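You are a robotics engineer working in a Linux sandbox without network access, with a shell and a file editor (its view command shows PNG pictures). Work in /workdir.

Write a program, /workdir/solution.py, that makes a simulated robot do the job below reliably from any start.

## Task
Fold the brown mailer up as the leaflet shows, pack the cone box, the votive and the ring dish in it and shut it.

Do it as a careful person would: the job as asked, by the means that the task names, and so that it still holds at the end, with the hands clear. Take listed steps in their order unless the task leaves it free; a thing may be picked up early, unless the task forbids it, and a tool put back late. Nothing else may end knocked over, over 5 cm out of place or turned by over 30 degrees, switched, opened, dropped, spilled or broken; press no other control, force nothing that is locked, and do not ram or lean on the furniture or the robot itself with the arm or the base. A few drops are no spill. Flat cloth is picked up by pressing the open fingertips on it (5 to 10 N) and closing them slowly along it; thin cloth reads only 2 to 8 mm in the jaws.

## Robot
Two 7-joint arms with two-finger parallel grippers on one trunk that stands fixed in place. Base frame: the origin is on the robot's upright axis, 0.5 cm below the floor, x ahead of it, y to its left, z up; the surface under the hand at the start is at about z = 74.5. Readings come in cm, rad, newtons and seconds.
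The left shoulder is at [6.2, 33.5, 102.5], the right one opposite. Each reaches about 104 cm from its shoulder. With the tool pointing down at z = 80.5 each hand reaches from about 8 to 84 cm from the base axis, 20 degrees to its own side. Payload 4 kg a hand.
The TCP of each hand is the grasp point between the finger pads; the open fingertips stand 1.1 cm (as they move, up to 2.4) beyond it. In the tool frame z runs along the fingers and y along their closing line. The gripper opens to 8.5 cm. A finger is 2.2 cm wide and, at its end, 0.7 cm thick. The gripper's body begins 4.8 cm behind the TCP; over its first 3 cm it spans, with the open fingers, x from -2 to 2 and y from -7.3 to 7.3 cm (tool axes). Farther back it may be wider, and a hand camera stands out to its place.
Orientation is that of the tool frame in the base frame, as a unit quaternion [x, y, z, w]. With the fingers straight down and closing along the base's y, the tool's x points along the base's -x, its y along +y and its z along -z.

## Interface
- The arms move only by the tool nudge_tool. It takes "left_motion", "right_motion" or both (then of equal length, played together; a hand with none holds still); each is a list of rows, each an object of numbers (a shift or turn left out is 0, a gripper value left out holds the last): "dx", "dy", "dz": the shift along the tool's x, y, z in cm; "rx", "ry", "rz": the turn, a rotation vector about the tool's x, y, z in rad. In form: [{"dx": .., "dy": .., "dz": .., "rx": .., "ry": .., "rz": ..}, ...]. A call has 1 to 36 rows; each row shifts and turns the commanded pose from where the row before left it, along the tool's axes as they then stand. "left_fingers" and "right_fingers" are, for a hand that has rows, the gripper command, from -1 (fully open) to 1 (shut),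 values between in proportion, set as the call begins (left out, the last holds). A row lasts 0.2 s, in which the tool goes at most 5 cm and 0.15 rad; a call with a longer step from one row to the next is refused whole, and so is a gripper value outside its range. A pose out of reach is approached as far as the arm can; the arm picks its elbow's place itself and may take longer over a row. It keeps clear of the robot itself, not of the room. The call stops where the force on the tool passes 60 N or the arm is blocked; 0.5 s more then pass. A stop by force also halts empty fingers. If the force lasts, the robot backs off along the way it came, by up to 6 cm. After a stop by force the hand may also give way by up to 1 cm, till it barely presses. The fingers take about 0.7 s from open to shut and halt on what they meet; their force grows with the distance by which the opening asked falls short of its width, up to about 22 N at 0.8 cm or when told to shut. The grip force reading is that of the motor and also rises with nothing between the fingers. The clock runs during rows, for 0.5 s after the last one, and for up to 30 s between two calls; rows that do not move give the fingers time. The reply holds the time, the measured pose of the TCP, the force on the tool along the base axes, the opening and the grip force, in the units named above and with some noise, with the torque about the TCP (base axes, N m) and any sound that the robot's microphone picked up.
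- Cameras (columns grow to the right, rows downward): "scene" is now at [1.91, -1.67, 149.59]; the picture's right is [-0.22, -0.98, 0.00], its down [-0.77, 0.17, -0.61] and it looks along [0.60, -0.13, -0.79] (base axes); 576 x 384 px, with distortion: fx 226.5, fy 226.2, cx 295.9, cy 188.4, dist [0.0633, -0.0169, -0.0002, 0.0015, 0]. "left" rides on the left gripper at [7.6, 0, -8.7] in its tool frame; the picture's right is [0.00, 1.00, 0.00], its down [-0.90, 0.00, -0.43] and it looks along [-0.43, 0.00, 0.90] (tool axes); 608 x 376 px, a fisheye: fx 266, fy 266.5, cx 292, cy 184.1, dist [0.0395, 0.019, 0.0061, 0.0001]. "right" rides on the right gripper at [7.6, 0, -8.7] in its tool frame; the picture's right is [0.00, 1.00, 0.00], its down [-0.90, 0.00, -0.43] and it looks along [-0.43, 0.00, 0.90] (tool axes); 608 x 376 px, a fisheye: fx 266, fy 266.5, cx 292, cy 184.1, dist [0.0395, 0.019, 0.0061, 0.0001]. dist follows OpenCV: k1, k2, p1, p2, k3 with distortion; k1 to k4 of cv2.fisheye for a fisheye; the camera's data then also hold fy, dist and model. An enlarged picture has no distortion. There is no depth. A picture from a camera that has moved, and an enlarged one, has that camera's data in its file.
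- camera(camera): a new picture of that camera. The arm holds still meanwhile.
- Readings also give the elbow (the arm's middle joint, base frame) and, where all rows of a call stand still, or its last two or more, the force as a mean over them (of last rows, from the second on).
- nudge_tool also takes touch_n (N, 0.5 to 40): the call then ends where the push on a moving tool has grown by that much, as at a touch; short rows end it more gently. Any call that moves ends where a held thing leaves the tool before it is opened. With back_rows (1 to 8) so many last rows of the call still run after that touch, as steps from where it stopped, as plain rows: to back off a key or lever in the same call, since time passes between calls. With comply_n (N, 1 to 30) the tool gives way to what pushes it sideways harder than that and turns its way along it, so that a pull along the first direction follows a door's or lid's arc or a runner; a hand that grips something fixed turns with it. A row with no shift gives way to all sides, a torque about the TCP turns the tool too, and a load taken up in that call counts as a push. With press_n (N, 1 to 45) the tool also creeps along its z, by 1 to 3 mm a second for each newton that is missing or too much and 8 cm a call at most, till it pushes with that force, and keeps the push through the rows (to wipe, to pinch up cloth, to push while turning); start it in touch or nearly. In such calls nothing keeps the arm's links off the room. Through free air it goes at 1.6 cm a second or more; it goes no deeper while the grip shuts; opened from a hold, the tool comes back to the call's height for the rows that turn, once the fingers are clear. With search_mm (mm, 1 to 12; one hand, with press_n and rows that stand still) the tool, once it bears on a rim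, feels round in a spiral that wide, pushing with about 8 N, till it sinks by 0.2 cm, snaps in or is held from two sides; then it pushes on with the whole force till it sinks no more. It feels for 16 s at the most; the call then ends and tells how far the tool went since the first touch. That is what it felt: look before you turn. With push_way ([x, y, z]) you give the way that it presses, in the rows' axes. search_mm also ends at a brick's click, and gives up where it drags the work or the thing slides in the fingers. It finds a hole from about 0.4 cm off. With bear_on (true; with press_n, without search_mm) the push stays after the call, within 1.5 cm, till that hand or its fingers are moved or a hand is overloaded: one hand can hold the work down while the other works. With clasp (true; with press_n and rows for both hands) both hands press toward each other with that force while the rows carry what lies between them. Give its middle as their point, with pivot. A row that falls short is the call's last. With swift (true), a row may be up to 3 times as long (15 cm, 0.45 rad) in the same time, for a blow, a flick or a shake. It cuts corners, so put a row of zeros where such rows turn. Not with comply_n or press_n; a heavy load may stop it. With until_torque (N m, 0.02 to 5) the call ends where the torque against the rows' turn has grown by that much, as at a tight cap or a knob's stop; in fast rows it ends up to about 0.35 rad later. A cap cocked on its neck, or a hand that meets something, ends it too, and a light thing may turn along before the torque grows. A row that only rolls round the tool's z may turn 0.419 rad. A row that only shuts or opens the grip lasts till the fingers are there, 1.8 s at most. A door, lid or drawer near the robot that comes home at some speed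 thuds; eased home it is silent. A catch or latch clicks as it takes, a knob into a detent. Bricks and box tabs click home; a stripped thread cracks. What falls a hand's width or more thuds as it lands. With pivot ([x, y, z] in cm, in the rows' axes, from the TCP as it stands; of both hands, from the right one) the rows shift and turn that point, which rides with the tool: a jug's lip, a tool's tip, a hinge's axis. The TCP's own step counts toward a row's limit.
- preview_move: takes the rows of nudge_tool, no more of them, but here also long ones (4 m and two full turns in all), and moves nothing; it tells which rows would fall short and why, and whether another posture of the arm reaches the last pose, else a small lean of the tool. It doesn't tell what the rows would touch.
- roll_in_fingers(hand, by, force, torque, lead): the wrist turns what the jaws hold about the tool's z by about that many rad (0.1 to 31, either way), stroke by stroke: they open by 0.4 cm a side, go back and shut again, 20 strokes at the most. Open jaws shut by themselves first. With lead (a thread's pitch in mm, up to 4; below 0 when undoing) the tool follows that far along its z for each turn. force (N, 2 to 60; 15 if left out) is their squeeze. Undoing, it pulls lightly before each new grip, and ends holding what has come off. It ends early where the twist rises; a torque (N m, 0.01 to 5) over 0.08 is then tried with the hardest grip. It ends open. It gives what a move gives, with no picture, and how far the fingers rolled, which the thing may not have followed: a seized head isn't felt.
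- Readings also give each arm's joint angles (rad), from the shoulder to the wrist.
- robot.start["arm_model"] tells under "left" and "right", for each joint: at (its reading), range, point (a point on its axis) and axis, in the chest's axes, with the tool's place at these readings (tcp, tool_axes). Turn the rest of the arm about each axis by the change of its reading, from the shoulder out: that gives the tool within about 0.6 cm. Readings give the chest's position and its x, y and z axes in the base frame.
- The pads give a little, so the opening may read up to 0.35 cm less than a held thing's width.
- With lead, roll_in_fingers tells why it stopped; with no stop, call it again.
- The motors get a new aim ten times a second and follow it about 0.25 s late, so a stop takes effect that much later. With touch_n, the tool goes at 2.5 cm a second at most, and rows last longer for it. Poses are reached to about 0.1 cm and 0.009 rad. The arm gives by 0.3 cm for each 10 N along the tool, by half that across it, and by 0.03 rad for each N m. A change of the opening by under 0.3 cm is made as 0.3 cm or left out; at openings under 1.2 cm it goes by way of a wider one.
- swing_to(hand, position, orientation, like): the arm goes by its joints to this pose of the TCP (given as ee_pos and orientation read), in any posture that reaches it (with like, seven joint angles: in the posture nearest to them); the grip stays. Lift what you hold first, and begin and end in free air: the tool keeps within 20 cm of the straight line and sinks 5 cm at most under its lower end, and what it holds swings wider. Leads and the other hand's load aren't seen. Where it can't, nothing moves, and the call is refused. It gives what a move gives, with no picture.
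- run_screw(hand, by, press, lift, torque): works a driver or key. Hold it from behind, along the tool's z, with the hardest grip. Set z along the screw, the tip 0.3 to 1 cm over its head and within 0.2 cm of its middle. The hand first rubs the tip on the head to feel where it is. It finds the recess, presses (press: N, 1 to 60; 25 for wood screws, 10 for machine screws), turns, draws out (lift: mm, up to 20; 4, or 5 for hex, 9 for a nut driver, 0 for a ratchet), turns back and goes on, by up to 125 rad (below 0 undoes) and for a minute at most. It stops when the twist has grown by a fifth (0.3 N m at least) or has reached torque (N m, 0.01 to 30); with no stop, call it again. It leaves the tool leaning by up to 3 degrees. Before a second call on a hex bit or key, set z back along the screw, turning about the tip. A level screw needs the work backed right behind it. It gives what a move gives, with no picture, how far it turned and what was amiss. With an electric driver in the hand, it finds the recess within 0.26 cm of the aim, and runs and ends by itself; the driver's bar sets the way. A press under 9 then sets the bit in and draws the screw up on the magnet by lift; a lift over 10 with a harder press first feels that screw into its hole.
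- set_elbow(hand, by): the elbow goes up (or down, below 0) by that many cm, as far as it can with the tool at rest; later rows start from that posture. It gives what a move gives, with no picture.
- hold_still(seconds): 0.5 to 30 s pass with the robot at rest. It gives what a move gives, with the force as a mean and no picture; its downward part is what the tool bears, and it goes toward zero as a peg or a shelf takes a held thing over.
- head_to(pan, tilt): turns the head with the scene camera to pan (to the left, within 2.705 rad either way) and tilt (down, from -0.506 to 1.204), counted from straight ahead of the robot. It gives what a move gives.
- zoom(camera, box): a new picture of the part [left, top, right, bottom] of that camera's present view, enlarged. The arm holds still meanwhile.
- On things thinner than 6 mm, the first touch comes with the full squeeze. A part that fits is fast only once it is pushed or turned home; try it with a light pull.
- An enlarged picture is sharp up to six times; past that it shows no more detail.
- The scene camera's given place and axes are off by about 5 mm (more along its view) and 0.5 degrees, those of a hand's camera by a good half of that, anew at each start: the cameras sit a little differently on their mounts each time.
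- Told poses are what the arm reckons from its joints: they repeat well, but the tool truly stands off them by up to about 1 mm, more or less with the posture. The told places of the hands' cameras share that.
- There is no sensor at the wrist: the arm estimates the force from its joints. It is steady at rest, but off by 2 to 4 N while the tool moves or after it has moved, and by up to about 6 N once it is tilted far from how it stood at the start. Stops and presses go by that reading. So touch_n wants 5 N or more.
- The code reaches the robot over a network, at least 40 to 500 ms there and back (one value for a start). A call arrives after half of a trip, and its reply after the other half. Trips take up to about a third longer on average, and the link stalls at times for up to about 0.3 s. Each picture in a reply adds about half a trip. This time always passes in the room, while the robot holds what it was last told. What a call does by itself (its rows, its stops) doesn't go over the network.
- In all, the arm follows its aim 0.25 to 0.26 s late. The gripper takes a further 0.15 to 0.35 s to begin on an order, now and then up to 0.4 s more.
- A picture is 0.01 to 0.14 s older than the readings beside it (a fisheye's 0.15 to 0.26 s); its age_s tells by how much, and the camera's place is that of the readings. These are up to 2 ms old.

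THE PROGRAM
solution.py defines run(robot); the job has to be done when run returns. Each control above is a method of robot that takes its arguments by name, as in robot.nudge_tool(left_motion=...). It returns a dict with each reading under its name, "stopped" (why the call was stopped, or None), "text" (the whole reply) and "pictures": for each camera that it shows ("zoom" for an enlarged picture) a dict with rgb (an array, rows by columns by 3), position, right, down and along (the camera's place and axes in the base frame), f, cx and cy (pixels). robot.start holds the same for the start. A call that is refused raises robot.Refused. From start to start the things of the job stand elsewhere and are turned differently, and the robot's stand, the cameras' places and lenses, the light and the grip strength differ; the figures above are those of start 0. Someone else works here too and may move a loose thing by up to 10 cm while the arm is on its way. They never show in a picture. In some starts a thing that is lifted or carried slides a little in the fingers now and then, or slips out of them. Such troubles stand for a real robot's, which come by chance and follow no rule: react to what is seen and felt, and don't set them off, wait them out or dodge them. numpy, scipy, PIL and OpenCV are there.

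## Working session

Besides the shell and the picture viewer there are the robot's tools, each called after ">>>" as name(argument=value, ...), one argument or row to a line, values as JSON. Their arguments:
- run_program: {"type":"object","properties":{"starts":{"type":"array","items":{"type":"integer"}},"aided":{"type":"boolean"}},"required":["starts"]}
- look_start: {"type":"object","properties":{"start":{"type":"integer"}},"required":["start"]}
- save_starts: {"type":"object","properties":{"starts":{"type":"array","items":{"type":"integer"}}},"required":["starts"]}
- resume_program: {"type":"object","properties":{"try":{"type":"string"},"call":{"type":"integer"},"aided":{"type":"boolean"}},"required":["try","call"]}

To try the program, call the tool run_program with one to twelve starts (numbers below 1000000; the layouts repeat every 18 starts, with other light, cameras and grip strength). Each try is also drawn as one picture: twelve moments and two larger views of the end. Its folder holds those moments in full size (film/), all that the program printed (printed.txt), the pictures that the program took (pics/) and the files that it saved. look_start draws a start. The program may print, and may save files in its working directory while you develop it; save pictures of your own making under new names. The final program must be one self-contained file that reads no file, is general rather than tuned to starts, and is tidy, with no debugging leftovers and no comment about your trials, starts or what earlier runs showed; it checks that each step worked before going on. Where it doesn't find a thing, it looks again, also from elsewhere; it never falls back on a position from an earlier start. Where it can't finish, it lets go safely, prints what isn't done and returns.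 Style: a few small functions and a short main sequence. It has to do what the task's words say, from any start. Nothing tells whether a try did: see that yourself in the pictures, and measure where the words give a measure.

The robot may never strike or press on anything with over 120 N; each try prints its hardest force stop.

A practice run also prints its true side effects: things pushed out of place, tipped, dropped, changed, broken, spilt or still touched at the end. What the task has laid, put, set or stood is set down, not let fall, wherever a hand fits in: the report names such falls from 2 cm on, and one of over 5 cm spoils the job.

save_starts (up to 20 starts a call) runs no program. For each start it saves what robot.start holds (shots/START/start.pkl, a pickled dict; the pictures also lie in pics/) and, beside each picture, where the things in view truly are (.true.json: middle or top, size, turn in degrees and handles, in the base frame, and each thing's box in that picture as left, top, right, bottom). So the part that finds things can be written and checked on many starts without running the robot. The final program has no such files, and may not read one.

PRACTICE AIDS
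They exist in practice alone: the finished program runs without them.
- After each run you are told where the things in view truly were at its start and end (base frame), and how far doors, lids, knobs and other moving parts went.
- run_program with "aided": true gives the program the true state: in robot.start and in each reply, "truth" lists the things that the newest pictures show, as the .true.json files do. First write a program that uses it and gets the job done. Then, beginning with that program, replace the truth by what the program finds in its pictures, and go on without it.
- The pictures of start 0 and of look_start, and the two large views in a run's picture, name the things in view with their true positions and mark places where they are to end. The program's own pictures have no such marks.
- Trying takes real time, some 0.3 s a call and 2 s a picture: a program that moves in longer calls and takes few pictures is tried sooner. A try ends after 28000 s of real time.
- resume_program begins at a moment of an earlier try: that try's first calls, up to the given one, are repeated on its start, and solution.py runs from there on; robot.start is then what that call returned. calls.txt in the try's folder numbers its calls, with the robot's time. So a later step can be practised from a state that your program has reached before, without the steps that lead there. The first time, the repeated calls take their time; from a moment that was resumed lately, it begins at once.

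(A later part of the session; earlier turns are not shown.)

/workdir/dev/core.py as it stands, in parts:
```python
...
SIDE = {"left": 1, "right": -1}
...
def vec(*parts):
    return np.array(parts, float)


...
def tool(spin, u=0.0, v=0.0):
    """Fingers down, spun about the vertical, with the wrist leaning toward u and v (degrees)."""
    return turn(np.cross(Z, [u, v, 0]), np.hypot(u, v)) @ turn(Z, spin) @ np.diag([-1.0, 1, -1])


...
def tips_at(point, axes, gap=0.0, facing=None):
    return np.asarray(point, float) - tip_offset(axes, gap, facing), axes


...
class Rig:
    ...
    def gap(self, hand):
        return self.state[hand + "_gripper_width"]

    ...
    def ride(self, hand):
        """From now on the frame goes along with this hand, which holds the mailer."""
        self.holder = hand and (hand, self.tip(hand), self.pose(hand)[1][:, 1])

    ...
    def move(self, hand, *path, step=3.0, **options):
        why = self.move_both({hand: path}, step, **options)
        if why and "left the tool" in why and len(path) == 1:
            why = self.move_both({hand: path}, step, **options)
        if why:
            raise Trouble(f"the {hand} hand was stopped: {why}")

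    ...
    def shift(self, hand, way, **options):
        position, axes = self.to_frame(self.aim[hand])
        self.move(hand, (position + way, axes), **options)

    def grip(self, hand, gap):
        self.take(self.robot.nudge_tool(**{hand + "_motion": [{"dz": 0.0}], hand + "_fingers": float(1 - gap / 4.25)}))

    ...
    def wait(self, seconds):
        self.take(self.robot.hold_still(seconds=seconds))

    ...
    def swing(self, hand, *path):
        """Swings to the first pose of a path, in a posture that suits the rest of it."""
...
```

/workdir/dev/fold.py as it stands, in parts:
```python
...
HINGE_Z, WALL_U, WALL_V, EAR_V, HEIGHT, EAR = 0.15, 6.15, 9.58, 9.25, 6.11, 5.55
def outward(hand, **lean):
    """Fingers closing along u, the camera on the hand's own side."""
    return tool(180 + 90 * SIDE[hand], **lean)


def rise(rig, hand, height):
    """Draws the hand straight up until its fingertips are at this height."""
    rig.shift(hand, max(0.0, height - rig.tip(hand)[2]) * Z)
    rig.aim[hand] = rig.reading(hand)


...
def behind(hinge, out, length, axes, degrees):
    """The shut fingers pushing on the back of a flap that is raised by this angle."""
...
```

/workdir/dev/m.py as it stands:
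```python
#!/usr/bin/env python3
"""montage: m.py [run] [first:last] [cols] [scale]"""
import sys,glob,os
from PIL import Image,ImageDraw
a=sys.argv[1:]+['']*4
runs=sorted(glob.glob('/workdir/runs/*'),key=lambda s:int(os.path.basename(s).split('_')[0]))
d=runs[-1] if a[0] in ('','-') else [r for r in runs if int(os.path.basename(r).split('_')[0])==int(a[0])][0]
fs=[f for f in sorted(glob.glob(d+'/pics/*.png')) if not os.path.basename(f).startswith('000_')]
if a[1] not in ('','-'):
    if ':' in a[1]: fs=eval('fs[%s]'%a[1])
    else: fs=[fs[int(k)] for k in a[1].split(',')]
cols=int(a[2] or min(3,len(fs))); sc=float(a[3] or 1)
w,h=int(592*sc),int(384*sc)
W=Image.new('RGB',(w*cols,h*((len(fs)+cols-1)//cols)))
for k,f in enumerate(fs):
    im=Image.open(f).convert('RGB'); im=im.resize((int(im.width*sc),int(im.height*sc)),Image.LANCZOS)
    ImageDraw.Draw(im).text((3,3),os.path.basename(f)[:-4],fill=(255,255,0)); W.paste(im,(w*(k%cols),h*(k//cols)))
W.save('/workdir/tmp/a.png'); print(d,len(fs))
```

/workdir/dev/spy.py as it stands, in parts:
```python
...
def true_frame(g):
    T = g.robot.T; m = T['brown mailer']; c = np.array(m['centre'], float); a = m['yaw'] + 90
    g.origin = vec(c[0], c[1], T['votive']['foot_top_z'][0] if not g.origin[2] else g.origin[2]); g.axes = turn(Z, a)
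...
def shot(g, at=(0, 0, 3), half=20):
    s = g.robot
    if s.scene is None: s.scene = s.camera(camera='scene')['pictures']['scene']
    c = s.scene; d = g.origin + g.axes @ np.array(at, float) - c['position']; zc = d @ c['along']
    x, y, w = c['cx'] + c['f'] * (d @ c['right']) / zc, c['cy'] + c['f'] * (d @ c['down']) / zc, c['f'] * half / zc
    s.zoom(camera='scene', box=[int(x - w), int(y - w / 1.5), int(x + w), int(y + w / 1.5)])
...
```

```bash
cd /workdir && cat > dev/t2.py <<'EOF'
def curl_side(rig, hand):
    side, axes = SIDE[hand], outward(hand)
    hinge = vec(-0.5, side * WALL_V, HINGE_Z)
    way = [behind(hinge, side * Y, 12.57, axes, a) for a in range(10, 91, 4)]
    rig.move(hand, (way[0][0] + 1.4 * side*Y, way[0][1]), *way)
    for v,z in ((10,7.9),(9,7.9),(8,7.8),(7,7.3),(6,6.8),(5.5,6),(5.5,5.2)):
        rig.move(hand, tips_at((-0.5,side*v,z),axes,0,-side*Y),step=0.5)
    rig.wait(4)
    rise(rig,hand,14)
def lock_side(rig, hand, spin):
    side, axes = SIDE[hand], tool(spin)
    def finger(v, z):
        return tips_at((-0.5, side * v, z), axes, rig.gap(hand), side * Y)
    rig.grip(hand, 3)
    rig.swing(hand, finger(19, 14), finger(5, 2.5))
    rig.move(hand, finger(19, 8))
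    for p in ((12,8),(9,7.8),(7.5,7.2),(6.9,6),(6.9,5),(6.9,3)):
        rig.move(hand, finger(*p), step=0.6)
    rig.grip(hand, 2)
    rig.move(hand, finger(7.9, 2.4), step=0.4)
    rig.grip(hand, 1.3)
    rig.move(hand, finger(8.6, 2.4), step=0.4)
    rig.grip(hand, 0)
    rig.wait(1)
    rig.grip(hand, 3)
    rise(rig, hand, 12)
def trial(g):
    g.wait(0.5); true_frame(g); g.ride('right')
    curl_side(g,'left')
    lock_side(g,'left',180)
    g.wait(1)
EOF
dev/b t2 47
```

```text
(no output)
```

>>> resume_program(
  try="030_start0",
  call=47,
  aided=true,
)

```text
start 0: the program ran to its end; ended at 179 s after 29 calls; force stops 0; side effects: mailer is still touched; mailer back is still touched; picture: runs/032_start0/film.png
truly, at the start (base frame, cm): brown mailer middle [46.7, -16.1, 74.7], turned -86.0 degrees; cone box middle [60.7, -36.4, 75.5], turned -120.0 degrees; brown mailer inside top [47.1, -16.1, 74.8], turned -86.0 degrees; votive middle [53.0, 10.9, 75.6], turned -176.0 degrees; ring dish middle [70.8, -34.3, 75.4], turned 152.0 degrees; drain pin middle [47.6, 18.8, 77.3], turned -89.0 degrees; drain pin middle [42.8, 18.7, 77.3], turned -89.0 degrees; brown mailer left inner wall middle [45.2, 3.2, 74.7], turned to 0.0 degrees (shut 90.0, open 0.0); drain pin middle [52.4, 18.9, 77.3], turned -89.0 degrees; brown mailer left wall top middle [45.5, -0.1, 74.7], turned to 0.0 degrees (shut 90.0, open 0.0); pin block middle [47.6, 18.8, 75.6], turned -89.0 degrees; brown mailer left outer wall middle [45.7, -3.5, 74.7], turned to 0.0 degrees (shut 90.0, open 0.0); brown mailer left back ear middle [54.8, -3.5, 74.7], turned to 0.0 degrees (shut 90.0, open 0.0); brown mailer left front ear middle [36.7, -4.8, 74.7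], turned to -0.0 degrees (shut 90.0, open 0.0); brown mailer right inner wall middle [48.1, -35.4, 74.7], turned to 0.0 degrees (shut 90.0, open 0.0); planter core middle [45.4, 26.2, 76.7], turned 91.0 degrees
truly, at the end (base frame, cm): brown mailer middle [47.7, -16.0, 74.7], turned -86.0 degrees; cone box middle [60.7, -36.4, 75.5], turned -120.0 degrees; brown mailer inside top [48.1, -16.0, 74.8], turned -86.0 degrees; votive middle [53.0, 10.9, 75.6], turned -176.0 degrees; ring dish middle [70.8, -34.3, 75.4], turned 152.0 degrees; brown mailer back wall middle [56.9, -15.4, 74.7], turned to -0.0 degrees (shut 90.0, open 0.0); brown mailer left wall top middle [47.1, -6.3, 80.6], turned to 121.1 degrees (shut 90.0, open 0.0); brown mailer right back ear middle [57.5, -27.4, 74.7], turned to 0.1 degrees (shut 90.0, open 0.0); brown mailer left outer wall middle [47.1, -6.2, 77.7], turned to 85.1 degrees (shut 90.0, open 0.0); brown mailer left inner wall middle [47.2, -8.0, 77.8], turned to 35.8 degrees (shut 90.0, open 0.0); brown mailer lid middle [65.9, -14.9, 74.7], turned to 0.2 degrees (shut 90.0, open 0.0); brown mailer left front ear middle [40.3, -9.9, 77.6], turned to 164.6 degrees (shut 90.0, open 0.0); brown mailer right outer wall middle [48.5, -28.6, 74.7], turned to 0.0 degrees (shut 90.0, open 0.0); brown mailer left back ear middle [56.0, -3.5, 74.7], turned to 0.1 degrees (shut 90.0, open 0.0); brown mailer right lid wing middle [66.7, -25.6, 74.7], turned to 0.1 degrees (shut 90.0, open 0.0); brown mailer front wall middle [40.1, -16.5, 77.3], turned to 60.1 degrees (shut 90.0, open 0.0)
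truly, parts that move: brown mailer left inner wall turns from 90 (shut) to 0 (open) degrees: 0 at the start, 0 to 47.1 on the way, 35.8 at the end; brown mailer left wall top turns from 90 (shut) to 0 (open) degrees: 0 at the start, 0 to 125.3 on the way, 121.1 at the end; brown mailer left outer wall turns from 90 (shut) to 0 (open) degrees: 0 at the start, 0 to 118 on the way, 85.1 at the end; brown mailer left back ear turns from 90 (shut) to 0 (open) degrees: 0 at the start, 0 to 0.1 on the way, 0.1 at the end; brown mailer left front ear turns from 90 (shut) to 0 (open) degrees: -0 at the start, -1.9 to 172 on the way, 164.6 at the end; brown mailer right inner wall turns from 90 (shut) to 0 (open) degrees: 0 at the start, 0 to 0 on the way, -0 at the end; brown mailer back wall turns from 90 (shut) to 0 (open) degrees: -0 at the start, -0 to -0 on the way, -0 at the end; brown mailer right back ear turns from 90 (shut) to 0 (open) degrees: 0 at the start, 0 to 0.1 on the way, 0.1 at the end
```

```bash
cd /workdir && dev/l
```

```text
/workdir/runs/032_start0
48 trial W l[-0.5,24.3,2.2]w0.00 F[-0,0,-0] r[7.3,-1.6,0.4]w8.67 F[-2,-1,40] liw=23 lwt=1 M=0.0,0.0,0.2y0t0
49 curl_side  l[-0.5,10.8,11.4]w0.00 F[-0,3,0] fw=79 lfe=88 liw=40 low=67 lwt=10
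50 curl_side  l[-0.5,11.2,7.9]w0.00 F[2,2,2] liw=30 low=82 lwt=6
51 curl_side  l[-0.5,10.1,7.9]w0.00 F[-0,4,1] lfe=90 liw=29 low=90 lwt=5
52 curl_side  l[-0.5,9.3,7.7]w0.00 F[-1,6,-2] fw=78 lfe=123 liw=30 low=96 lwt=8
53 curl_side  l[-0.5,8.1,7.4]w0.00 F[-2,4,3] fw=71 lfe=149 liw=34 low=104 lwt=9
54 curl_side  l[-0.5,7.3,7.0]w0.00 F[-1,5,3] fw=67 lfe=151 liw=42 low=108 lwt=17
55 curl_side  l[-0.5,6.7,6.4]w0.00 F[-2,6,6] fw=62 lfe=155 liw=41 low=111 lwt=28
56 curl_side  l[-0.5,6.1,6.1]w0.00 F[-3,-1,12] fw=56 lfe=158 liw=34 low=116 lwt=31
57 curl_side W l[-0.5,6.0,6.0]w0.00 F[-1,-4,10] r[7.3,-1.6,0.4]w8.67 F[-2,-1,40] fw=51 lfe=156 liw=33 low=118 lwt=30
58 rise  l[-0.5,6.6,13.1]w0.00 F[0,2,-2] fw=63 lfe=93 liw=24 low=68 lwt=14
59 lock_side G l[-0.5,6.6,13.2]w3.00 F[-1,1,-2] low=67
60 lock_side S l[-0.5,20.5,14.0]w3.00 F[0,0,-1]
61 lock_side  l[-0.5,20.5,8.0]w3.00 F[-0,0,-1]
62 lock_side  l[-0.5,13.5,7.9]w3.00 F[-1,1,-0] low=73
63 lock_side  l[-0.5,10.5,7.7]w2.97 F[0,2,-1] lfe=98 low=94
64 lock_side  l[-0.5,9.0,7.3]w2.97 F[-0,3,3] fw=64 lfe=128 liw=27 low=103 lwt=20
65 lock_side  l[-0.5,8.1,6.5]w3.05 F[-0,-0,8] fw=63 lfe=150 liw=37 low=110 lwt=31
66 lock_side  l[-0.5,7.8,6.0]w3.13 F[-0,-1,14] fw=62 lfe=152 liw=34 low=111 lwt=50
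67 lock_side  l[-0.4,7.5,4.2]w3.21 F[-0,-6,15] fw=59 lfe=172 liw=22 lwt=102
68 lock_side G l[-0.4,7.4,4.2]w2.24 F[-1,-7,17] fw=58 liw=18 low=108 lwt=111
69 lock_side  l[-0.4,8.7,3.0]w2.19 F[1,-2,8] fw=60 lfe=166 liw=29 low=89 lwt=125
70 lock_side G l[-0.4,8.7,3.0]w2.19 F[1,-0,10] liw=31 low=88 lwt=124
71 lock_side  l[-0.4,8.9,3.0]w2.16 F[1,-6,6] lfe=165 low=86 lwt=125
72 lock_side G l[-0.4,8.9,3.0]w2.13 F[1,-6,6]
73 lock_side W l[-0.4,8.9,3.0]w2.13 F[1,-5,7] r[7.3,-1.6,0.4]w8.67 F[-2,-1,40] lfe=164
74 lock_side G l[-0.4,8.9,3.0]w3.00 F[-1,0,-1] liw=36 lwt=121
75 rise  l[-0.5,9.7,11.4]w3.00 F[-0,1,-1]
76 trial W l[-0.5,9.7,11.4]w3.00 F[-0,0,-1] r[7.3,-1.6,0.4]w8.67 F[-2,-1,40] lfe=165 low=85
```

```bash
cd /workdir && cat > dev/t2.py <<'EOF'
def trial(g):
    g.wait(0.5); true_frame(g); g.ride('right')
    g.grip('left',1.6)
    def f(u,z,lean,v=9.1): return tips_at((u,v,z),tool(180,u=lean),1.6)
    g.move('left',f(2.5,2.4,-30),step=0.5)
    for z in (1.8,1.5,1.3,1.1,0.9,0.7,0.5,0.3):
        g.move('left',f(2.5,z,-30),step=0.1)
    g.robot.camera(camera='left')
    shot(g,(0,9,4),10)
    g.grip('left',1.2)
    g.grip('left',0)
    g.wait(1)
    g.grip('left',3)
    rise(g,'left',12)
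    g.wait(1)
    g.robot.camera(camera='left')
    g.robot.camera(camera='right')
EOF
dev/b t2 70
```

```text
(no output)
```

>>> resume_program(
  try="030_start0",
  call=70,
  aided=true,
)

```text
start 0: the program ran to its end; ended at 205 s after 22 calls; force stops 0; side effects: mailer is still touched; mailer back is still touched; picture: runs/033_start0/film.png
truly, at the start (base frame, cm): brown mailer middle [46.7, -16.1, 74.7], turned -86.0 degrees; cone box middle [60.7, -36.4, 75.5], turned -120.0 degrees; brown mailer inside top [47.1, -16.1, 74.8], turned -86.0 degrees; votive middle [53.0, 10.9, 75.6], turned -176.0 degrees; ring dish middle [70.8, -34.3, 75.4], turned 152.0 degrees; drain pin middle [47.6, 18.8, 77.3], turned -89.0 degrees; drain pin middle [42.8, 18.7, 77.3], turned -89.0 degrees; brown mailer left inner wall middle [45.2, 3.2, 74.7], turned to 0.0 degrees (shut 90.0, open 0.0); drain pin middle [52.4, 18.9, 77.3], turned -89.0 degrees; brown mailer left wall top middle [45.5, -0.1, 74.7], turned to 0.0 degrees (shut 90.0, open 0.0); pin block middle [47.6, 18.8, 75.6], turned -89.0 degrees; brown mailer left outer wall middle [45.7, -3.5, 74.7], turned to 0.0 degrees (shut 90.0, open 0.0); brown mailer left back ear middle [54.8, -3.5, 74.7], turned to 0.0 degrees (shut 90.0, open 0.0); brown mailer left front ear middle [36.7, -4.8, 74.7], turned to -0.0 degrees (shut 90.0, open 0.0); brown mailer right inner wall middle [48.1, -35.4, 74.7], turned to 0.0 degrees (shut 90.0, open 0.0); planter core middle [45.4, 26.2, 76.7], turned 91.0 degrees
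truly, at the end (base frame, cm): brown mailer middle [47.7, -16.0, 74.7], turned -86.0 degrees; cone box middle [60.7, -36.4, 75.5], turned -120.0 degrees; brown mailer inside top [48.1, -16.0, 74.8], turned -86.0 degrees; votive middle [53.0, 10.9, 75.6], turned -176.0 degrees; ring dish middle [70.8, -34.3, 75.4], turned 152.0 degrees; brown mailer back wall middle [56.9, -15.4, 74.7], turned to -0.0 degrees (shut 90.0, open 0.0); brown mailer left inner wall middle [47.0, -5.5, 81.3], turned to 73.5 degrees (shut 90.0, open 0.0); brown mailer right back ear middle [57.5, -27.4, 74.7], turned to 0.1 degrees (shut 90.0, open 0.0); brown mailer lid middle [65.9, -14.9, 74.7], turned to 0.2 degrees (shut 90.0, open 0.0); brown mailer left outer wall middle [47.0, -4.6, 77.1], turned to 52.7 degrees (shut 90.0, open 0.0); brown mailer left front ear middle [43.1, -6.9, 78.1], turned to 86.7 degrees (shut 90.0, open 0.0); brown mailer right outer wall middle [48.5, -28.6, 74.7], turned to 0.0 degrees (shut 90.0, open 0.0); brown mailer left back ear middle [56.0, -3.5, 74.7], turned to 0.1 degrees (shut 90.0, open 0.0); brown mailer right lid wing middle [66.7, -25.6, 74.7], turned to 0.1 degrees (shut 90.0, open 0.0); brown mailer front wall middle [41.0, -16.4, 77.6], turned to 78.9 degrees (shut 90.0, open 0.0); brown mailer right wall top middle [48.7, -32.0, 74.7], turned to 0.0 degrees (shut 90.0, open 0.0)
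truly, parts that move: brown mailer left inner wall turns from 90 (shut) to 0 (open) degrees: 0 at the start, 0 to 122.8 on the way, 73.5 at the end; brown mailer left wall top turns from 90 (shut) to 0 (open) degrees: 0 at the start, 0 to 61.1 on the way, 33.1 at the end; brown mailer left outer wall turns from 90 (shut) to 0 (open) degrees: 0 at the start, 0 to 90.5 on the way, 52.7 at the end; brown mailer left back ear turns from 90 (shut) to 0 (open) degrees: 0 at the start, 0 to 0.1 on the way, 0.1 at the end; brown mailer left front ear turns from 90 (shut) to 0 (open) degrees: -0 at the start, -0 to 90 on the way, 86.7 at the end; brown mailer right inner wall turns from 90 (shut) to 0 (open) degrees: 0 at the start, 0 to 0 on the way, 0 at the end; brown mailer back wall turns from 90 (shut) to 0 (open) degrees: -0 at the start, -0 to -0 on the way, -0 at the end; brown mailer right back ear turns from 90 (shut) to 0 (open) degrees: 0.1 at the start, 0.1 to 0.1 on the way, 0.1 at the end
```

```bash
cd /workdir && dev/l; dev/m.py - - 2
```

```text
/workdir/runs/033_start0
71 trial W l[-0.9,9.3,2.2]w0.92 F[1,-6,-1] r[7.3,-1.6,0.4]w8.67 F[-2,-1,40] fw=82 lfe=90 liw=123 low=90 lwt=57 M=0.0,0.0,0.2y0t0
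72 trial G l[-0.9,9.2,2.2]w1.65 F[1,-0,-2] liw=120 lwt=54
73 trial  l[2.6,9.3,2.7]w1.67 F[-2,-0,-0] liw=122 lwt=52
74 trial  l[2.6,9.4,2.1]w1.65 F[3,0,1] lwt=55
75 trial  l[2.6,9.4,1.8]w1.65 F[2,1,2] liw=121 lwt=56
76 trial  l[2.7,9.4,1.7]w1.65 F[2,-1,1]
77 trial  l[2.7,9.4,1.4]w1.65 F[2,0,2]
78 trial  l[2.7,9.3,1.1]w1.65 F[-0,0,2]
79 trial  l[2.7,9.4,1.0]w1.65 F[1,-1,3]
80 trial  l[2.7,9.3,1.0]w1.65 F[-1,2,7] liw=120 lwt=57
81 trial  l[2.7,9.3,0.9]w1.65 F[-2,2,8]
85 trial G l[2.7,9.3,0.9]w1.27 F[-1,1,8] lwt=59
86 trial G l[2.7,9.2,0.9]w0.92 F[-2,1,6] fw=83 liw=119 lwt=60
87 trial W l[2.7,9.2,0.9]w0.92 F[-2,1,7] r[7.3,-1.6,0.4]w8.67 F[-1,-1,39] lwt=61
88 trial G l[2.7,9.2,1.1]w3.05 F[2,1,1] fw=82 liw=115 lwt=53
89 rise  l[2.7,9.4,11.5]w3.05 F[2,2,-0] fw=79 lfe=87 liw=74 low=53 lwt=33
90 trial W l[2.8,9.4,11.5]w3.05 F[2,1,-1] r[7.3,-1.6,0.4]w8.67 F[-2,-1,40]
/workdir/runs/033_start0 5
```

View /workdir/tmp/a.png

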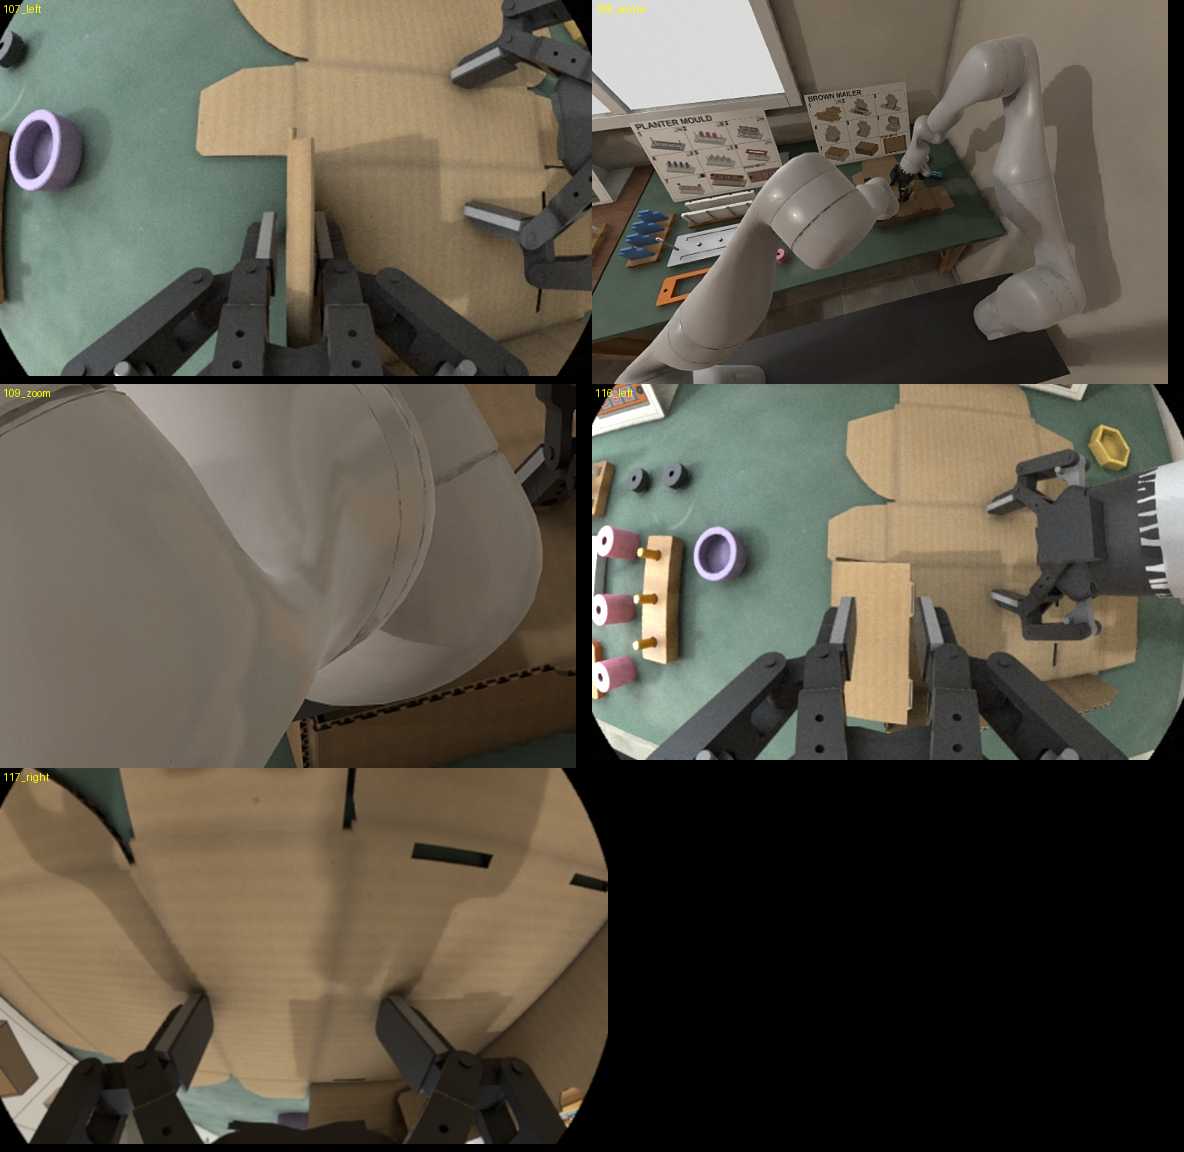

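```bash
cd /workdir && cat > dev/t2.py <<'EOF'
def trial(g):
    g.wait(0.5); true_frame(g)
    g.grip('left',1.6)
    def f(u,z,lean,v=9.25): return tips_at((u,v,z),tool(180,u=lean),1.6)
    g.move('left',f(2.5,1.5,10),step=0.5)
    g.grip('left',1.2)
    rise(g,'right',12)
    g.grip('right',0)
    ax=outward('right',v=-35)
    def r(v,z): return tips_at((-3.5,v,z),ax,0,-Y)
    g.move('right',r(-2,12),r(9.0,9),r(9.0,7.0))
    for z in (6.7,6.5,6.3,6.1,5.9,5.7,5.5,5.3,5.0):
        g.move('right',r(9.0,z),step=0.1)
    g.robot.camera(camera='right')
    g.grip('left',0)
    g.wait(1)
    rise(g,'right',9)
    g.grip('left',3)
    rise(g,'left',12)
    g.wait(1)
    g.robot.camera(camera='right')
EOF
dev/b t2 70
```

```text
(no output)
```

>>> resume_program(
  try="030_start0",
  call=70,
  aided=true,
)

```text
start 0: the program ran to its end; ended at 215 s after 25 calls; force stops 0; side effects: none; picture: runs/034_start0/film.png
truly, at the start (base frame, cm): brown mailer middle [46.7, -16.1, 74.7], turned -86.0 degrees; cone box middle [60.7, -36.4, 75.5], turned -120.0 degrees; brown mailer inside top [47.1, -16.1, 74.8], turned -86.0 degrees; votive middle [53.0, 10.9, 75.6], turned -176.0 degrees; ring dish middle [70.8, -34.3, 75.4], turned 152.0 degrees; drain pin middle [47.6, 18.8, 77.3], turned -89.0 degrees; drain pin middle [42.8, 18.7, 77.3], turned -89.0 degrees; brown mailer left inner wall middle [45.2, 3.2, 74.7], turned to 0.0 degrees (shut 90.0, open 0.0); drain pin middle [52.4, 18.9, 77.3], turned -89.0 degrees; brown mailer left wall top middle [45.5, -0.1, 74.7], turned to 0.0 degrees (shut 90.0, open 0.0); pin block middle [47.6, 18.8, 75.6], turned -89.0 degrees; brown mailer left outer wall middle [45.7, -3.5, 74.7],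 turned to 0.0 degrees (shut 90.0, open 0.0); brown mailer left back ear middle [54.8, -3.5, 74.7], turned to 0.0 degrees (shut 90.0, open 0.0); brown mailer left front ear middle [36.7, -4.8, 74.7], turned to -0.0 degrees (shut 90.0, open 0.0); brown mailer right inner wall middle [48.1, -35.4, 74.7], turned to 0.0 degrees (shut 90.0, open 0.0); planter core middle [45.4, 26.2, 76.7], turned 91.0 degrees
truly, at the end (base frame, cm): brown mailer middle [46.4, -14.6, 74.7], turned -101.0 degrees; cone box middle [60.7, -36.4, 75.5], turned -120.0 degrees; brown mailer inside top [46.8, -14.6, 74.8], turned -101.0 degrees; votive middle [53.0, 10.9, 75.6], turned -176.0 degrees; brown mailer left inner wall middle [48.4, -4.4, 81.1], turned to 73.5 degrees (shut 90.0, open 0.0); brown mailer left front ear middle [44.3, -4.5, 78.1], turned to 85.9 degrees (shut 90.0, open 0.0); brown mailer left wall top middle [49.0, -1.5, 79.9], turned to 37.0 degrees (shut 90.0, open 0.0); brown mailer front wall middle [39.8, -13.2, 77.6], turned to 78.9 degrees (shut 90.0, open 0.0); brown mailer left outer wall middle [48.6, -3.3, 77.1], turned to 52.7 degrees (shut 90.0, open 0.0); brown mailer left back ear middle [57.6, -4.6, 74.7], turned to 0.0 degrees (shut 90.0, open 0.0); brown mailer back wall middle [55.4, -16.4, 74.7], turned to -0.1 degrees (shut 90.0, open 0.0); brown mailer right front ear middle [37.4, -25.0, 77.5], turned to -1.2 degrees (shut 90.0, open 0.0); brown mailer right outer wall middle [43.9, -27.0, 74.7], turned to 0.1 degrees (shut 90.0, open 0.0); brown mailer left lid wing middle [66.5, -7.7, 74.7], turned to 0.0 degrees (shut 90.0, open 0.0); brown mailer lid middle [64.3, -18.1, 74.7], turned to 0.1 degrees (shut 90.0, open 0.0); brown mailer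 right back ear middle [52.9, -28.1, 74.7], turned to 0.2 degrees (shut 90.0, open 0.0)
truly, parts that move: brown mailer left inner wall turns from 90 (shut) to 0 (open) degrees: 0 at the start, 0 to 122.8 on the way, 73.5 at the end; brown mailer left wall top turns from 90 (shut) to 0 (open) degrees: 0 at the start, 0 to 69.6 on the way, 37 at the end; brown mailer left outer wall turns from 90 (shut) to 0 (open) degrees: 0 at the start, 0 to 90.5 on the way, 52.7 at the end; brown mailer left back ear turns from 90 (shut) to 0 (open) degrees: 0 at the start, 0 to 0.2 on the way, 0 at the end; brown mailer left front ear turns from 90 (shut) to 0 (open) degrees: -0 at the start, -0 to 90 on the way, 85.9 at the end; brown mailer right inner wall turns from 90 (shut) to 0 (open) degrees: 0 at the start, 0 to 0 on the way, 0 at the end; brown mailer back wall turns from 90 (shut) to 0 (open) degrees: -0 at the start, -0.2 to 0.4 on the way, -0.1 at the end; brown mailer right back ear turns from 90 (shut) to 0 (open) degrees: 0.1 at the start, 0.1 to 0.3 on the way, 0.2 at the end
```

```bash
cd /workdir && dev/l; dev/m.py - - 2
```

```text
/workdir/runs/034_start0
71 trial W l[-0.9,9.3,2.2]w0.92 F[1,-6,-1] r[7.3,-1.6,0.4]w8.67 F[-2,-1,40] fw=82 lfe=90 liw=123 low=90 lwt=57 M=0.0,0.0,0.2y0t0
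72 trial G l[-0.9,9.2,2.2]w1.65 F[1,-0,-2] liw=120 lwt=54
73 trial  l[2.4,9.3,1.8]w1.67 F[-2,-2,-1] liw=122
74 trial G l[2.5,9.4,1.7]w1.24 F[-2,-2,-1] lwt=57
75 rise  r[6.6,-1.4,2.1]w7.72 F[1,0,0] liw=120 lwt=56 M=0.0,0.5,0.2y-1t0
   ! stopped in row 2 (right hand): the held thing left the tool; the commanded pose is now the measured one
76 rise  r[7.3,-1.4,11.8]w8.05 F[-0,-2,1]
77 trial G r[7.3,-1.1,10.7]w0.00 F[-1,-1,1]
78 trial  r[-3.5,9.9,7.6]w0.00 F[1,0,3] rfe=-1
79 trial  r[-3.5,9.9,7.3]w0.00 F[1,-1,1]
80 trial  r[-3.5,9.9,7.1]w0.00 F[-1,1,1]
81 trial  r[-3.5,9.9,6.9]w0.00 F[-1,0,3]
82 trial  r[-3.5,9.8,6.8]w0.00 F[-1,1,3]
83 trial  r[-3.5,9.8,6.7]w0.00 F[-3,-0,7]
84 trial  r[-3.5,9.8,6.7]w0.00 F[-3,-1,11]
85 trial  r[-3.5,9.8,6.7]w0.00 F[-4,-1,13] liw=119 lwt=57
86 trial  r[-3.5,9.8,6.7]w0.00 F[-4,-2,17] liw=115 lwt=61
87 trial  r[-3.5,9.8,6.6]w0.00 F[-6,-2,24] fw=83 liw=110 lwt=66
89 trial G l[2.7,9.8,1.6]w0.97 F[2,5,-1] lwt=70
90 trial W l[2.7,9.8,1.6]w0.97 F[2,5,-1] r[-3.5,9.8,6.6]w0.00 F[-6,-3,22]
91 rise  r[-3.5,9.7,8.0]w0.00 F[-0,-1,-0] liw=111 lwt=69 M=0.0,0.2,0.2y0t0
92 trial G l[2.6,9.6,1.8]w3.08 F[-1,2,-2] lfe=89 liw=103 low=89 lwt=54 M=0.0,1.2,0.2y-1t0
93 rise  l[2.7,9.5,12.1]w3.05 F[-1,1,-1] fw=79 lfe=86 liw=74 low=53 lwt=37 M=-1.2,1.5,0.2y-15t0
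94 trial W l[2.7,9.6,12.0]w3.05 F[-1,1,-0] r[-3.5,9.7,8.0]w0.00 F[-1,-1,-1]
/workdir/runs/034_start0 2
```

View /workdir/tmp/a.png

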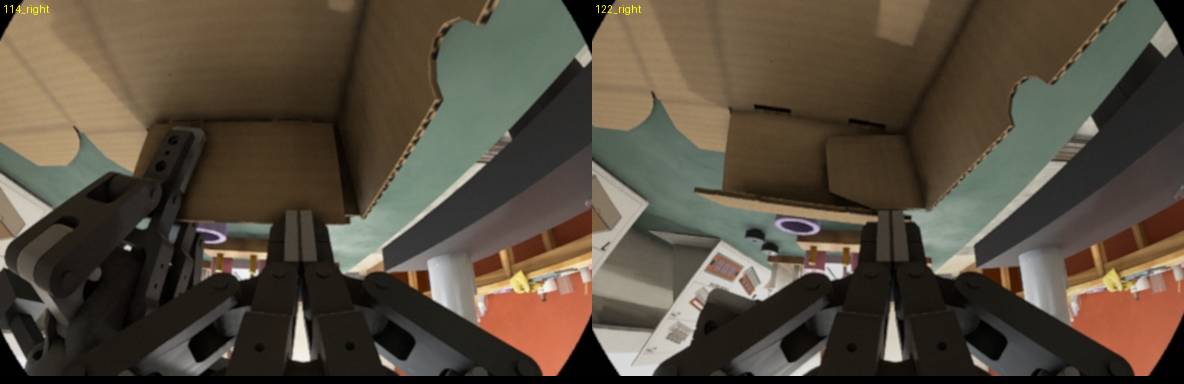

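```bash
cd /workdir && cat > dev/t2.py <<'EOF'
def trial(g):
    g.wait(0.5); true_frame(g)
    for z in range(6):
        g.shift('right',-0.25*Z,step=0.1)
    g.grip('left',0)
    g.wait(1)
    g.grip('left',3)
    rise(g,'right',9)
    rise(g,'left',12)
    g.wait(1)
    g.robot.camera(camera='right')
EOF
dev/b t2 87
```

```text
(no output)
```

>>> resume_program(
  try="034_start0",
  call=87,
  aided=true,
)

```text
start 0: the program ran to its end; ended at 223 s after 14 calls; force stops 0; side effects: mailer left inner is still touched; picture: runs/035_start0/film.png
truly, at the start (base frame, cm): brown mailer middle [46.7, -16.1, 74.7], turned -86.0 degrees; cone box middle [60.7, -36.4, 75.5], turned -120.0 degrees; brown mailer inside top [47.1, -16.1, 74.8], turned -86.0 degrees; votive middle [53.0, 10.9, 75.6], turned -176.0 degrees; ring dish middle [70.8, -34.3, 75.4], turned 152.0 degrees; drain pin middle [47.6, 18.8, 77.3], turned -89.0 degrees; drain pin middle [42.8, 18.7, 77.3], turned -89.0 degrees; brown mailer left inner wall middle [45.2, 3.2, 74.7], turned to 0.0 degrees (shut 90.0, open 0.0); drain pin middle [52.4, 18.9, 77.3], turned -89.0 degrees; brown mailer left wall top middle [45.5, -0.1, 74.7], turned to 0.0 degrees (shut 90.0, open 0.0); pin block middle [47.6, 18.8, 75.6], turned -89.0 degrees; brown mailer left outer wall middle [45.7, -3.5, 74.7], turned to 0.0 degrees (shut 90.0, open 0.0); brown mailer left back ear middle [54.8, -3.5, 74.7], turned to 0.0 degrees (shut 90.0, open 0.0); brown mailer left front ear middle [36.7, -4.8, 74.7], turned to -0.0 degrees (shut 90.0, open 0.0); brown mailer right inner wall middle [48.1, -35.4, 74.7], turned to 0.0 degrees (shut 90.0, open 0.0); planter core middle [45.4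, 26.2, 76.7], turned 91.0 degrees
truly, at the end (base frame, cm): brown mailer middle [45.8, -14.3, 74.7], turned -104.0 degrees; cone box middle [60.7, -36.4, 75.5], turned -120.0 degrees; brown mailer inside top [46.2, -14.4, 74.8], turned -104.0 degrees; votive middle [53.0, 10.9, 75.6], turned -176.0 degrees; ring dish middle [70.8, -34.3, 75.4], turned 152.0 degrees; brown mailer left inner wall middle [47.8, -6.2, 80.8], turned to 76.7 degrees (shut 90.0, open 0.0); brown mailer left front ear middle [44.3, -4.3, 77.9], turned to 86.1 degrees (shut 90.0, open 0.0); brown mailer left wall top middle [48.5, -3.2, 80.8], turned to 38.4 degrees (shut 90.0, open 0.0); brown mailer left outer wall middle [48.3, -4.0, 77.6], turned to 70.6 degrees (shut 90.0, open 0.0); brown mailer front wall middle [39.5, -12.8, 77.7], turned to 82.6 degrees (shut 90.0, open 0.0); brown mailer left back ear middle [57.4, -4.8, 74.7], turned to 0.7 degrees (shut 90.0, open 0.0); brown mailer back wall middle [54.8, -16.5, 74.7], turned to -0.0 degrees (shut 90.0, open 0.0); brown mailer right front ear middle [36.6, -24.4, 77.5], turned to -1.3 degrees (shut 90.0, open 0.0); brown mailer right outer wall middle [42.8, -26.6, 74.7], turned to 0.2 degrees (shut 90.0, open 0.0); brown mailer left lid wing middle [66.2, -8.2, 74.7], turned to 0.6 degrees (shut 90.0, open 0.0); brown mailer lid middle [63.5, -18.6, 74.7], turned to 0.0 degrees (shut 90.0, open 0.0)
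truly, parts that move: brown mailer left inner wall turns from 90 (shut) to 0 (open) degrees: 0 at the start, 0 to 122.8 on the way, 76.7 at the end; brown mailer left wall top turns from 90 (shut) to 0 (open) degrees: 0 at the start, 0 to 70.2 on the way, 38.4 at the end; brown mailer left outer wall turns from 90 (shut) to 0 (open) degrees: 0 at the start, 0 to 90.5 on the way, 70.6 at the end; brown mailer left back ear turns from 90 (shut) to 0 (open) degrees: 0 at the start, 0 to 0.8 on the way, 0.7 at the end; brown mailer left front ear turns from 90 (shut) to 0 (open) degrees: -0 at the start, -0 to 90 on the way, 86.1 at the end; brown mailer right inner wall turns from 90 (shut) to 0 (open) degrees: 0 at the start, 0 to 0 on the way, 0 at the end; brown mailer back wall turns from 90 (shut) to 0 (open) degrees: -0 at the start, -0.2 to -0 on the way, -0 at the end; brown mailer right back ear turns from 90 (shut) to 0 (open) degrees: 0.1 at the start, 0.1 to 0.2 on the way, 0.2 at the end
```

```bash
cd /workdir && dev/l
```

```text
/workdir/runs/035_start0
88 trial W l[2.5,9.1,1.6]w1.24 F[-0,3,-2] r[-3.7,9.1,6.6]w0.00 F[-5,-2,22] fw=83 lfe=90 liw=107 low=90 lwt=69 rfe=-1 M=0.0,0.0,0.2y0t0
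89 trial  r[-3.7,9.2,6.6]w0.00 F[-6,-2,26] lwt=70
90 trial  r[-3.6,9.1,6.5]w0.00 F[-5,-4,32]
91 trial  r[-3.6,9.1,6.5]w0.00 F[-6,-4,37]
92 trial  r[-3.6,9.1,6.5]w0.00 F[-7,-5,41]
93 trial  r[-3.6,9.1,6.5]w0.00 F[-8,-6,47]
94 trial  r[-3.6,9.1,6.4]w0.00 F[-8,-7,52] M=0.0,0.0,0.2y0t1
95 trial G l[2.6,9.2,1.7]w1.24 F[1,4,-1] lbe=1 llw=1 M=0.0,0.0,0.2y0t0
96 trial W l[2.6,9.2,1.7]w1.24 F[1,4,-1] r[-3.5,9.1,6.4]w0.00 F[-8,-7,52]
97 trial G l[2.6,9.2,1.8]w3.00 F[-1,0,-2] M=0.0,0.0,0.2y0t1
98 rise  r[-3.7,9.1,6.7]w0.00 F[-1,1,0] lfe=89 liw=102 low=89 lwt=56 M=0.0,1.0,0.2y0t0
99 rise  l[2.5,9.0,12.1]w3.00 F[-1,1,-2] fw=82 lfe=86 liw=77 low=70 lwt=38 M=-1.8,1.2,0.2y-17t0
100 trial W l[2.6,9.1,12.0]w3.00 F[-1,1,-1] r[-3.7,9.1,6.7]w0.00 F[-1,1,2] fw=83 low=71
```

```bash
cd /workdir && cat > dev/t2.py <<'EOF'
def lock_side(rig, hand, spin):
    side, axes = SIDE[hand], tool(spin)
    def finger(v, z):
        return tips_at((-0.5, side * v, z), axes, rig.gap(hand), side * Y)
    rig.grip(hand, 2.1)
    rig.swing(hand, finger(19, 14), finger(5, 2.5))
    rig.move(hand, finger(19, 9.3))
    for p in ((12,9.3),(9,9),(7.6,7.6),(7.6,7),(7.6,6.5),(7.6,6),(7.6,5.5),(7.6,5),(7.6,4),(7.6,3),(7.6,1.5)):
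        rig.move(hand, finger(*p), step=0.4)
    rig.grip(hand, 1.5)
    rig.move(hand, finger(8.3, 1.3), step=0.4)
    rig.grip(hand, 0)
    rig.wait(1)
    rig.grip(hand, 3)
    rise(rig, hand, 12)
def trial(g):
    g.wait(0.5); true_frame(g); g.ride('right')
    lock_side(g,'left',180)
    g.wait(1)
EOF
dev/b t2 52
```

```text
(no output)
```

>>> resume_program(
  try="030_start0",
  call=52,
  aided=true,
)

```text
start 0: the program ran to its end; ended at 191 s after 23 calls; force stops 0; side effects: mailer is still touched; mailer back is still touched; picture: runs/036_start0/film.png
truly, at the start (base frame, cm): brown mailer middle [46.7, -16.1, 74.7], turned -86.0 degrees; cone box middle [60.7, -36.4, 75.5], turned -120.0 degrees; brown mailer inside top [47.1, -16.1, 74.8], turned -86.0 degrees; votive middle [53.0, 10.9, 75.6], turned -176.0 degrees; ring dish middle [70.8, -34.3, 75.4], turned 152.0 degrees; drain pin middle [47.6, 18.8, 77.3], turned -89.0 degrees; drain pin middle [42.8, 18.7, 77.3], turned -89.0 degrees; brown mailer left inner wall middle [45.2, 3.2, 74.7], turned to 0.0 degrees (shut 90.0, open 0.0); drain pin middle [52.4, 18.9, 77.3], turned -89.0 degrees; brown mailer left wall top middle [45.5, -0.1, 74.7], turned to 0.0 degrees (shut 90.0, open 0.0); pin block middle [47.6, 18.8, 75.6], turned -89.0 degrees; brown mailer left outer wall middle [45.7, -3.5, 74.7], turned to 0.0 degrees (shut 90.0, open 0.0); brown mailer left back ear middle [54.8, -3.5, 74.7], turned to 0.0 degrees (shut 90.0, open 0.0); brown mailer left front ear middle [36.7, -4.8, 74.7], turned to -0.0 degrees (shut 90.0, open 0.0); brown mailer right inner wall middle [48.1, -35.4, 74.7], turned to 0.0 degrees (shut 90.0, open 0.0); planter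 core middle [45.4, 26.2, 76.7], turned 91.0 degrees
truly, at the end (base frame, cm): brown mailer middle [47.6, -15.2, 74.7], turned -88.0 degrees; cone box middle [60.7, -36.4, 75.5], turned -120.0 degrees; brown mailer inside top [48.0, -15.2, 74.8], turned -88.0 degrees; votive middle [53.0, 10.9, 75.6], turned -176.0 degrees; ring dish middle [70.8, -34.3, 75.4], turned 152.0 degrees; brown mailer back wall middle [56.8, -14.9, 74.7], turned to -0.0 degrees (shut 90.0, open 0.0); brown mailer left inner wall middle [47.2, -4.6, 81.4], turned to 74.8 degrees (shut 90.0, open 0.0); brown mailer right back ear middle [57.1, -26.9, 74.7], turned to 0.2 degrees (shut 90.0, open 0.0); brown mailer left front ear middle [43.2, -6.0, 78.1], turned to 86.8 degrees (shut 90.0, open 0.0); brown mailer left outer wall middle [47.1, -3.8, 77.1], turned to 52.6 degrees (shut 90.0, open 0.0); brown mailer lid middle [65.8, -14.5, 74.7], turned to 0.1 degrees (shut 90.0, open 0.0); brown mailer right outer wall middle [48.0, -27.9, 74.7], turned to 0.1 degrees (shut 90.0, open 0.0); brown mailer left back ear middle [56.2, -2.9, 74.7], turned to 0.1 degrees (shut 90.0, open 0.0); brown mailer right lid wing middle [66.3, -25.3, 74.7], turned to 0.1 degrees (shut 90.0, open 0.0); brown mailer front wall middle [40.8, -15.5, 77.6], turned to 78.9 degrees (shut 90.0, open 0.0); brown mailer right wall top middle [48.2, -31.2, 74.7], turned to 0.0 degrees (shut 90.0, open 0.0)
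truly, parts that move: brown mailer left inner wall turns from 90 (shut) to 0 (open) degrees: 0 at the start, 0 to 128 on the way, 74.8 at the end; brown mailer left wall top turns from 90 (shut) to 0 (open) degrees: 0 at the start, 0 to 58.7 on the way, 29.4 at the end; brown mailer left outer wall turns from 90 (shut) to 0 (open) degrees: 0 at the start, 0 to 93.3 on the way, 52.6 at the end; brown mailer left back ear turns from 90 (shut) to 0 (open) degrees: 0 at the start, 0 to 0.1 on the way, 0.1 at the end; brown mailer left front ear turns from 90 (shut) to 0 (open) degrees: -0 at the start, -0 to 107.3 on the way, 86.8 at the end; brown mailer right inner wall turns from 90 (shut) to 0 (open) degrees: 0 at the start, 0 to 0 on the way, 0 at the end; brown mailer back wall turns from 90 (shut) to 0 (open) degrees: -0 at the start, -0 to -0 on the way, -0 at the end; brown mailer right back ear turns from 90 (shut) to 0 (open) degrees: 0.1 at the start, 0.1 to 0.2 on the way, 0.2 at the end
```

```bash
cd /workdir && dev/l
```

```text
/workdir/runs/036_start0
53 trial W l[-0.6,19.0,14.0]w0.00 F[-1,1,-2] r[7.3,-1.6,0.4]w8.67 F[-2,-1,40] fw=79 liw=49 low=40 M=0.0,0.0,0.2y0t0
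54 lock_side G l[-0.6,19.0,14.1]w2.08 F[-0,2,-2]
55 lock_side S l[-0.5,20.1,13.9]w2.08 F[-1,1,-0]
56 lock_side  l[-0.5,20.0,9.4]w2.08 F[-0,2,-1] lfe=88
57 lock_side  l[-0.5,13.0,9.4]w2.08 F[-0,1,-0] liw=57 low=61 lwt=2
58 lock_side  l[-0.5,10.0,9.1]w2.08 F[-1,2,0] liw=63 low=76 lwt=3
59 lock_side  l[-0.5,8.6,7.7]w2.08 F[1,2,2] liw=81 low=81 lwt=6
60 lock_side  l[-0.5,8.6,7.1]w2.08 F[-1,1,3] liw=90 lwt=8
61 lock_side  l[-0.5,8.6,7.0]w2.13 F[-1,2,7] liw=92
62 lock_side  l[-0.5,8.5,6.9]w2.16 F[-3,2,12] liw=98 low=80 lwt=10
63 lock_side  l[-0.5,8.5,6.8]w2.19 F[-5,3,20] liw=103 low=81 lwt=11
64 lock_side  l[-0.5,8.4,6.8]w2.24 F[-6,4,28] lfe=89
65 lock_side  l[-0.4,8.3,4.8]w2.81 F[-1,-2,10] lfe=90 liw=126 low=90 lwt=14
66 lock_side  l[-0.3,8.2,4.4]w3.13 F[-1,-3,16] fw=80 liw=128
67 lock_side  l[-0.4,8.2,3.0]w4.56 F[1,-7,14] liw=125 lwt=25
68 lock_side G l[-0.4,8.7,2.5]w5.91 F[1,-3,6] liw=126
69 lock_side  l[-0.4,9.3,1.7]w2.73 F[-0,-3,0] fw=81 liw=125 lwt=46 M=0.0,0.0,0.2y-1t0
   ! stopped in row 5 (left hand): the held thing left the tool; the commanded pose is now the measured one
70 lock_side  l[-0.3,9.9,1.5]w1.97 F[2,-18,7] fw=82 liw=122 lwt=57 M=0.0,0.2,0.2y-1t0
71 lock_side G l[-0.4,9.7,1.5]w0.97 F[5,-20,6] liw=121 lwt=59 M=0.0,0.5,0.2y-2t0
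72 lock_side W l[-0.3,9.4,1.5]w0.97 F[5,-19,6] r[7.3,-1.6,0.4]w8.67 F[0,3,38] M=0.0,0.2,0.2y-2t0
73 lock_side G l[-0.4,9.4,1.6]w3.05 F[-0,0,0] liw=116 lwt=50
74 rise  l[-0.5,11.0,11.1]w3.05 F[0,2,-1] fw=79 lfe=87 liw=75 low=53 lwt=29 M=0.0,0.5,0.2y-2t0
75 trial W l[-0.5,10.9,11.0]w3.05 F[0,2,-1] r[7.3,-1.6,0.4]w8.72 F[-0,4,39] M=0.0,0.2,0.2y-2t0
```

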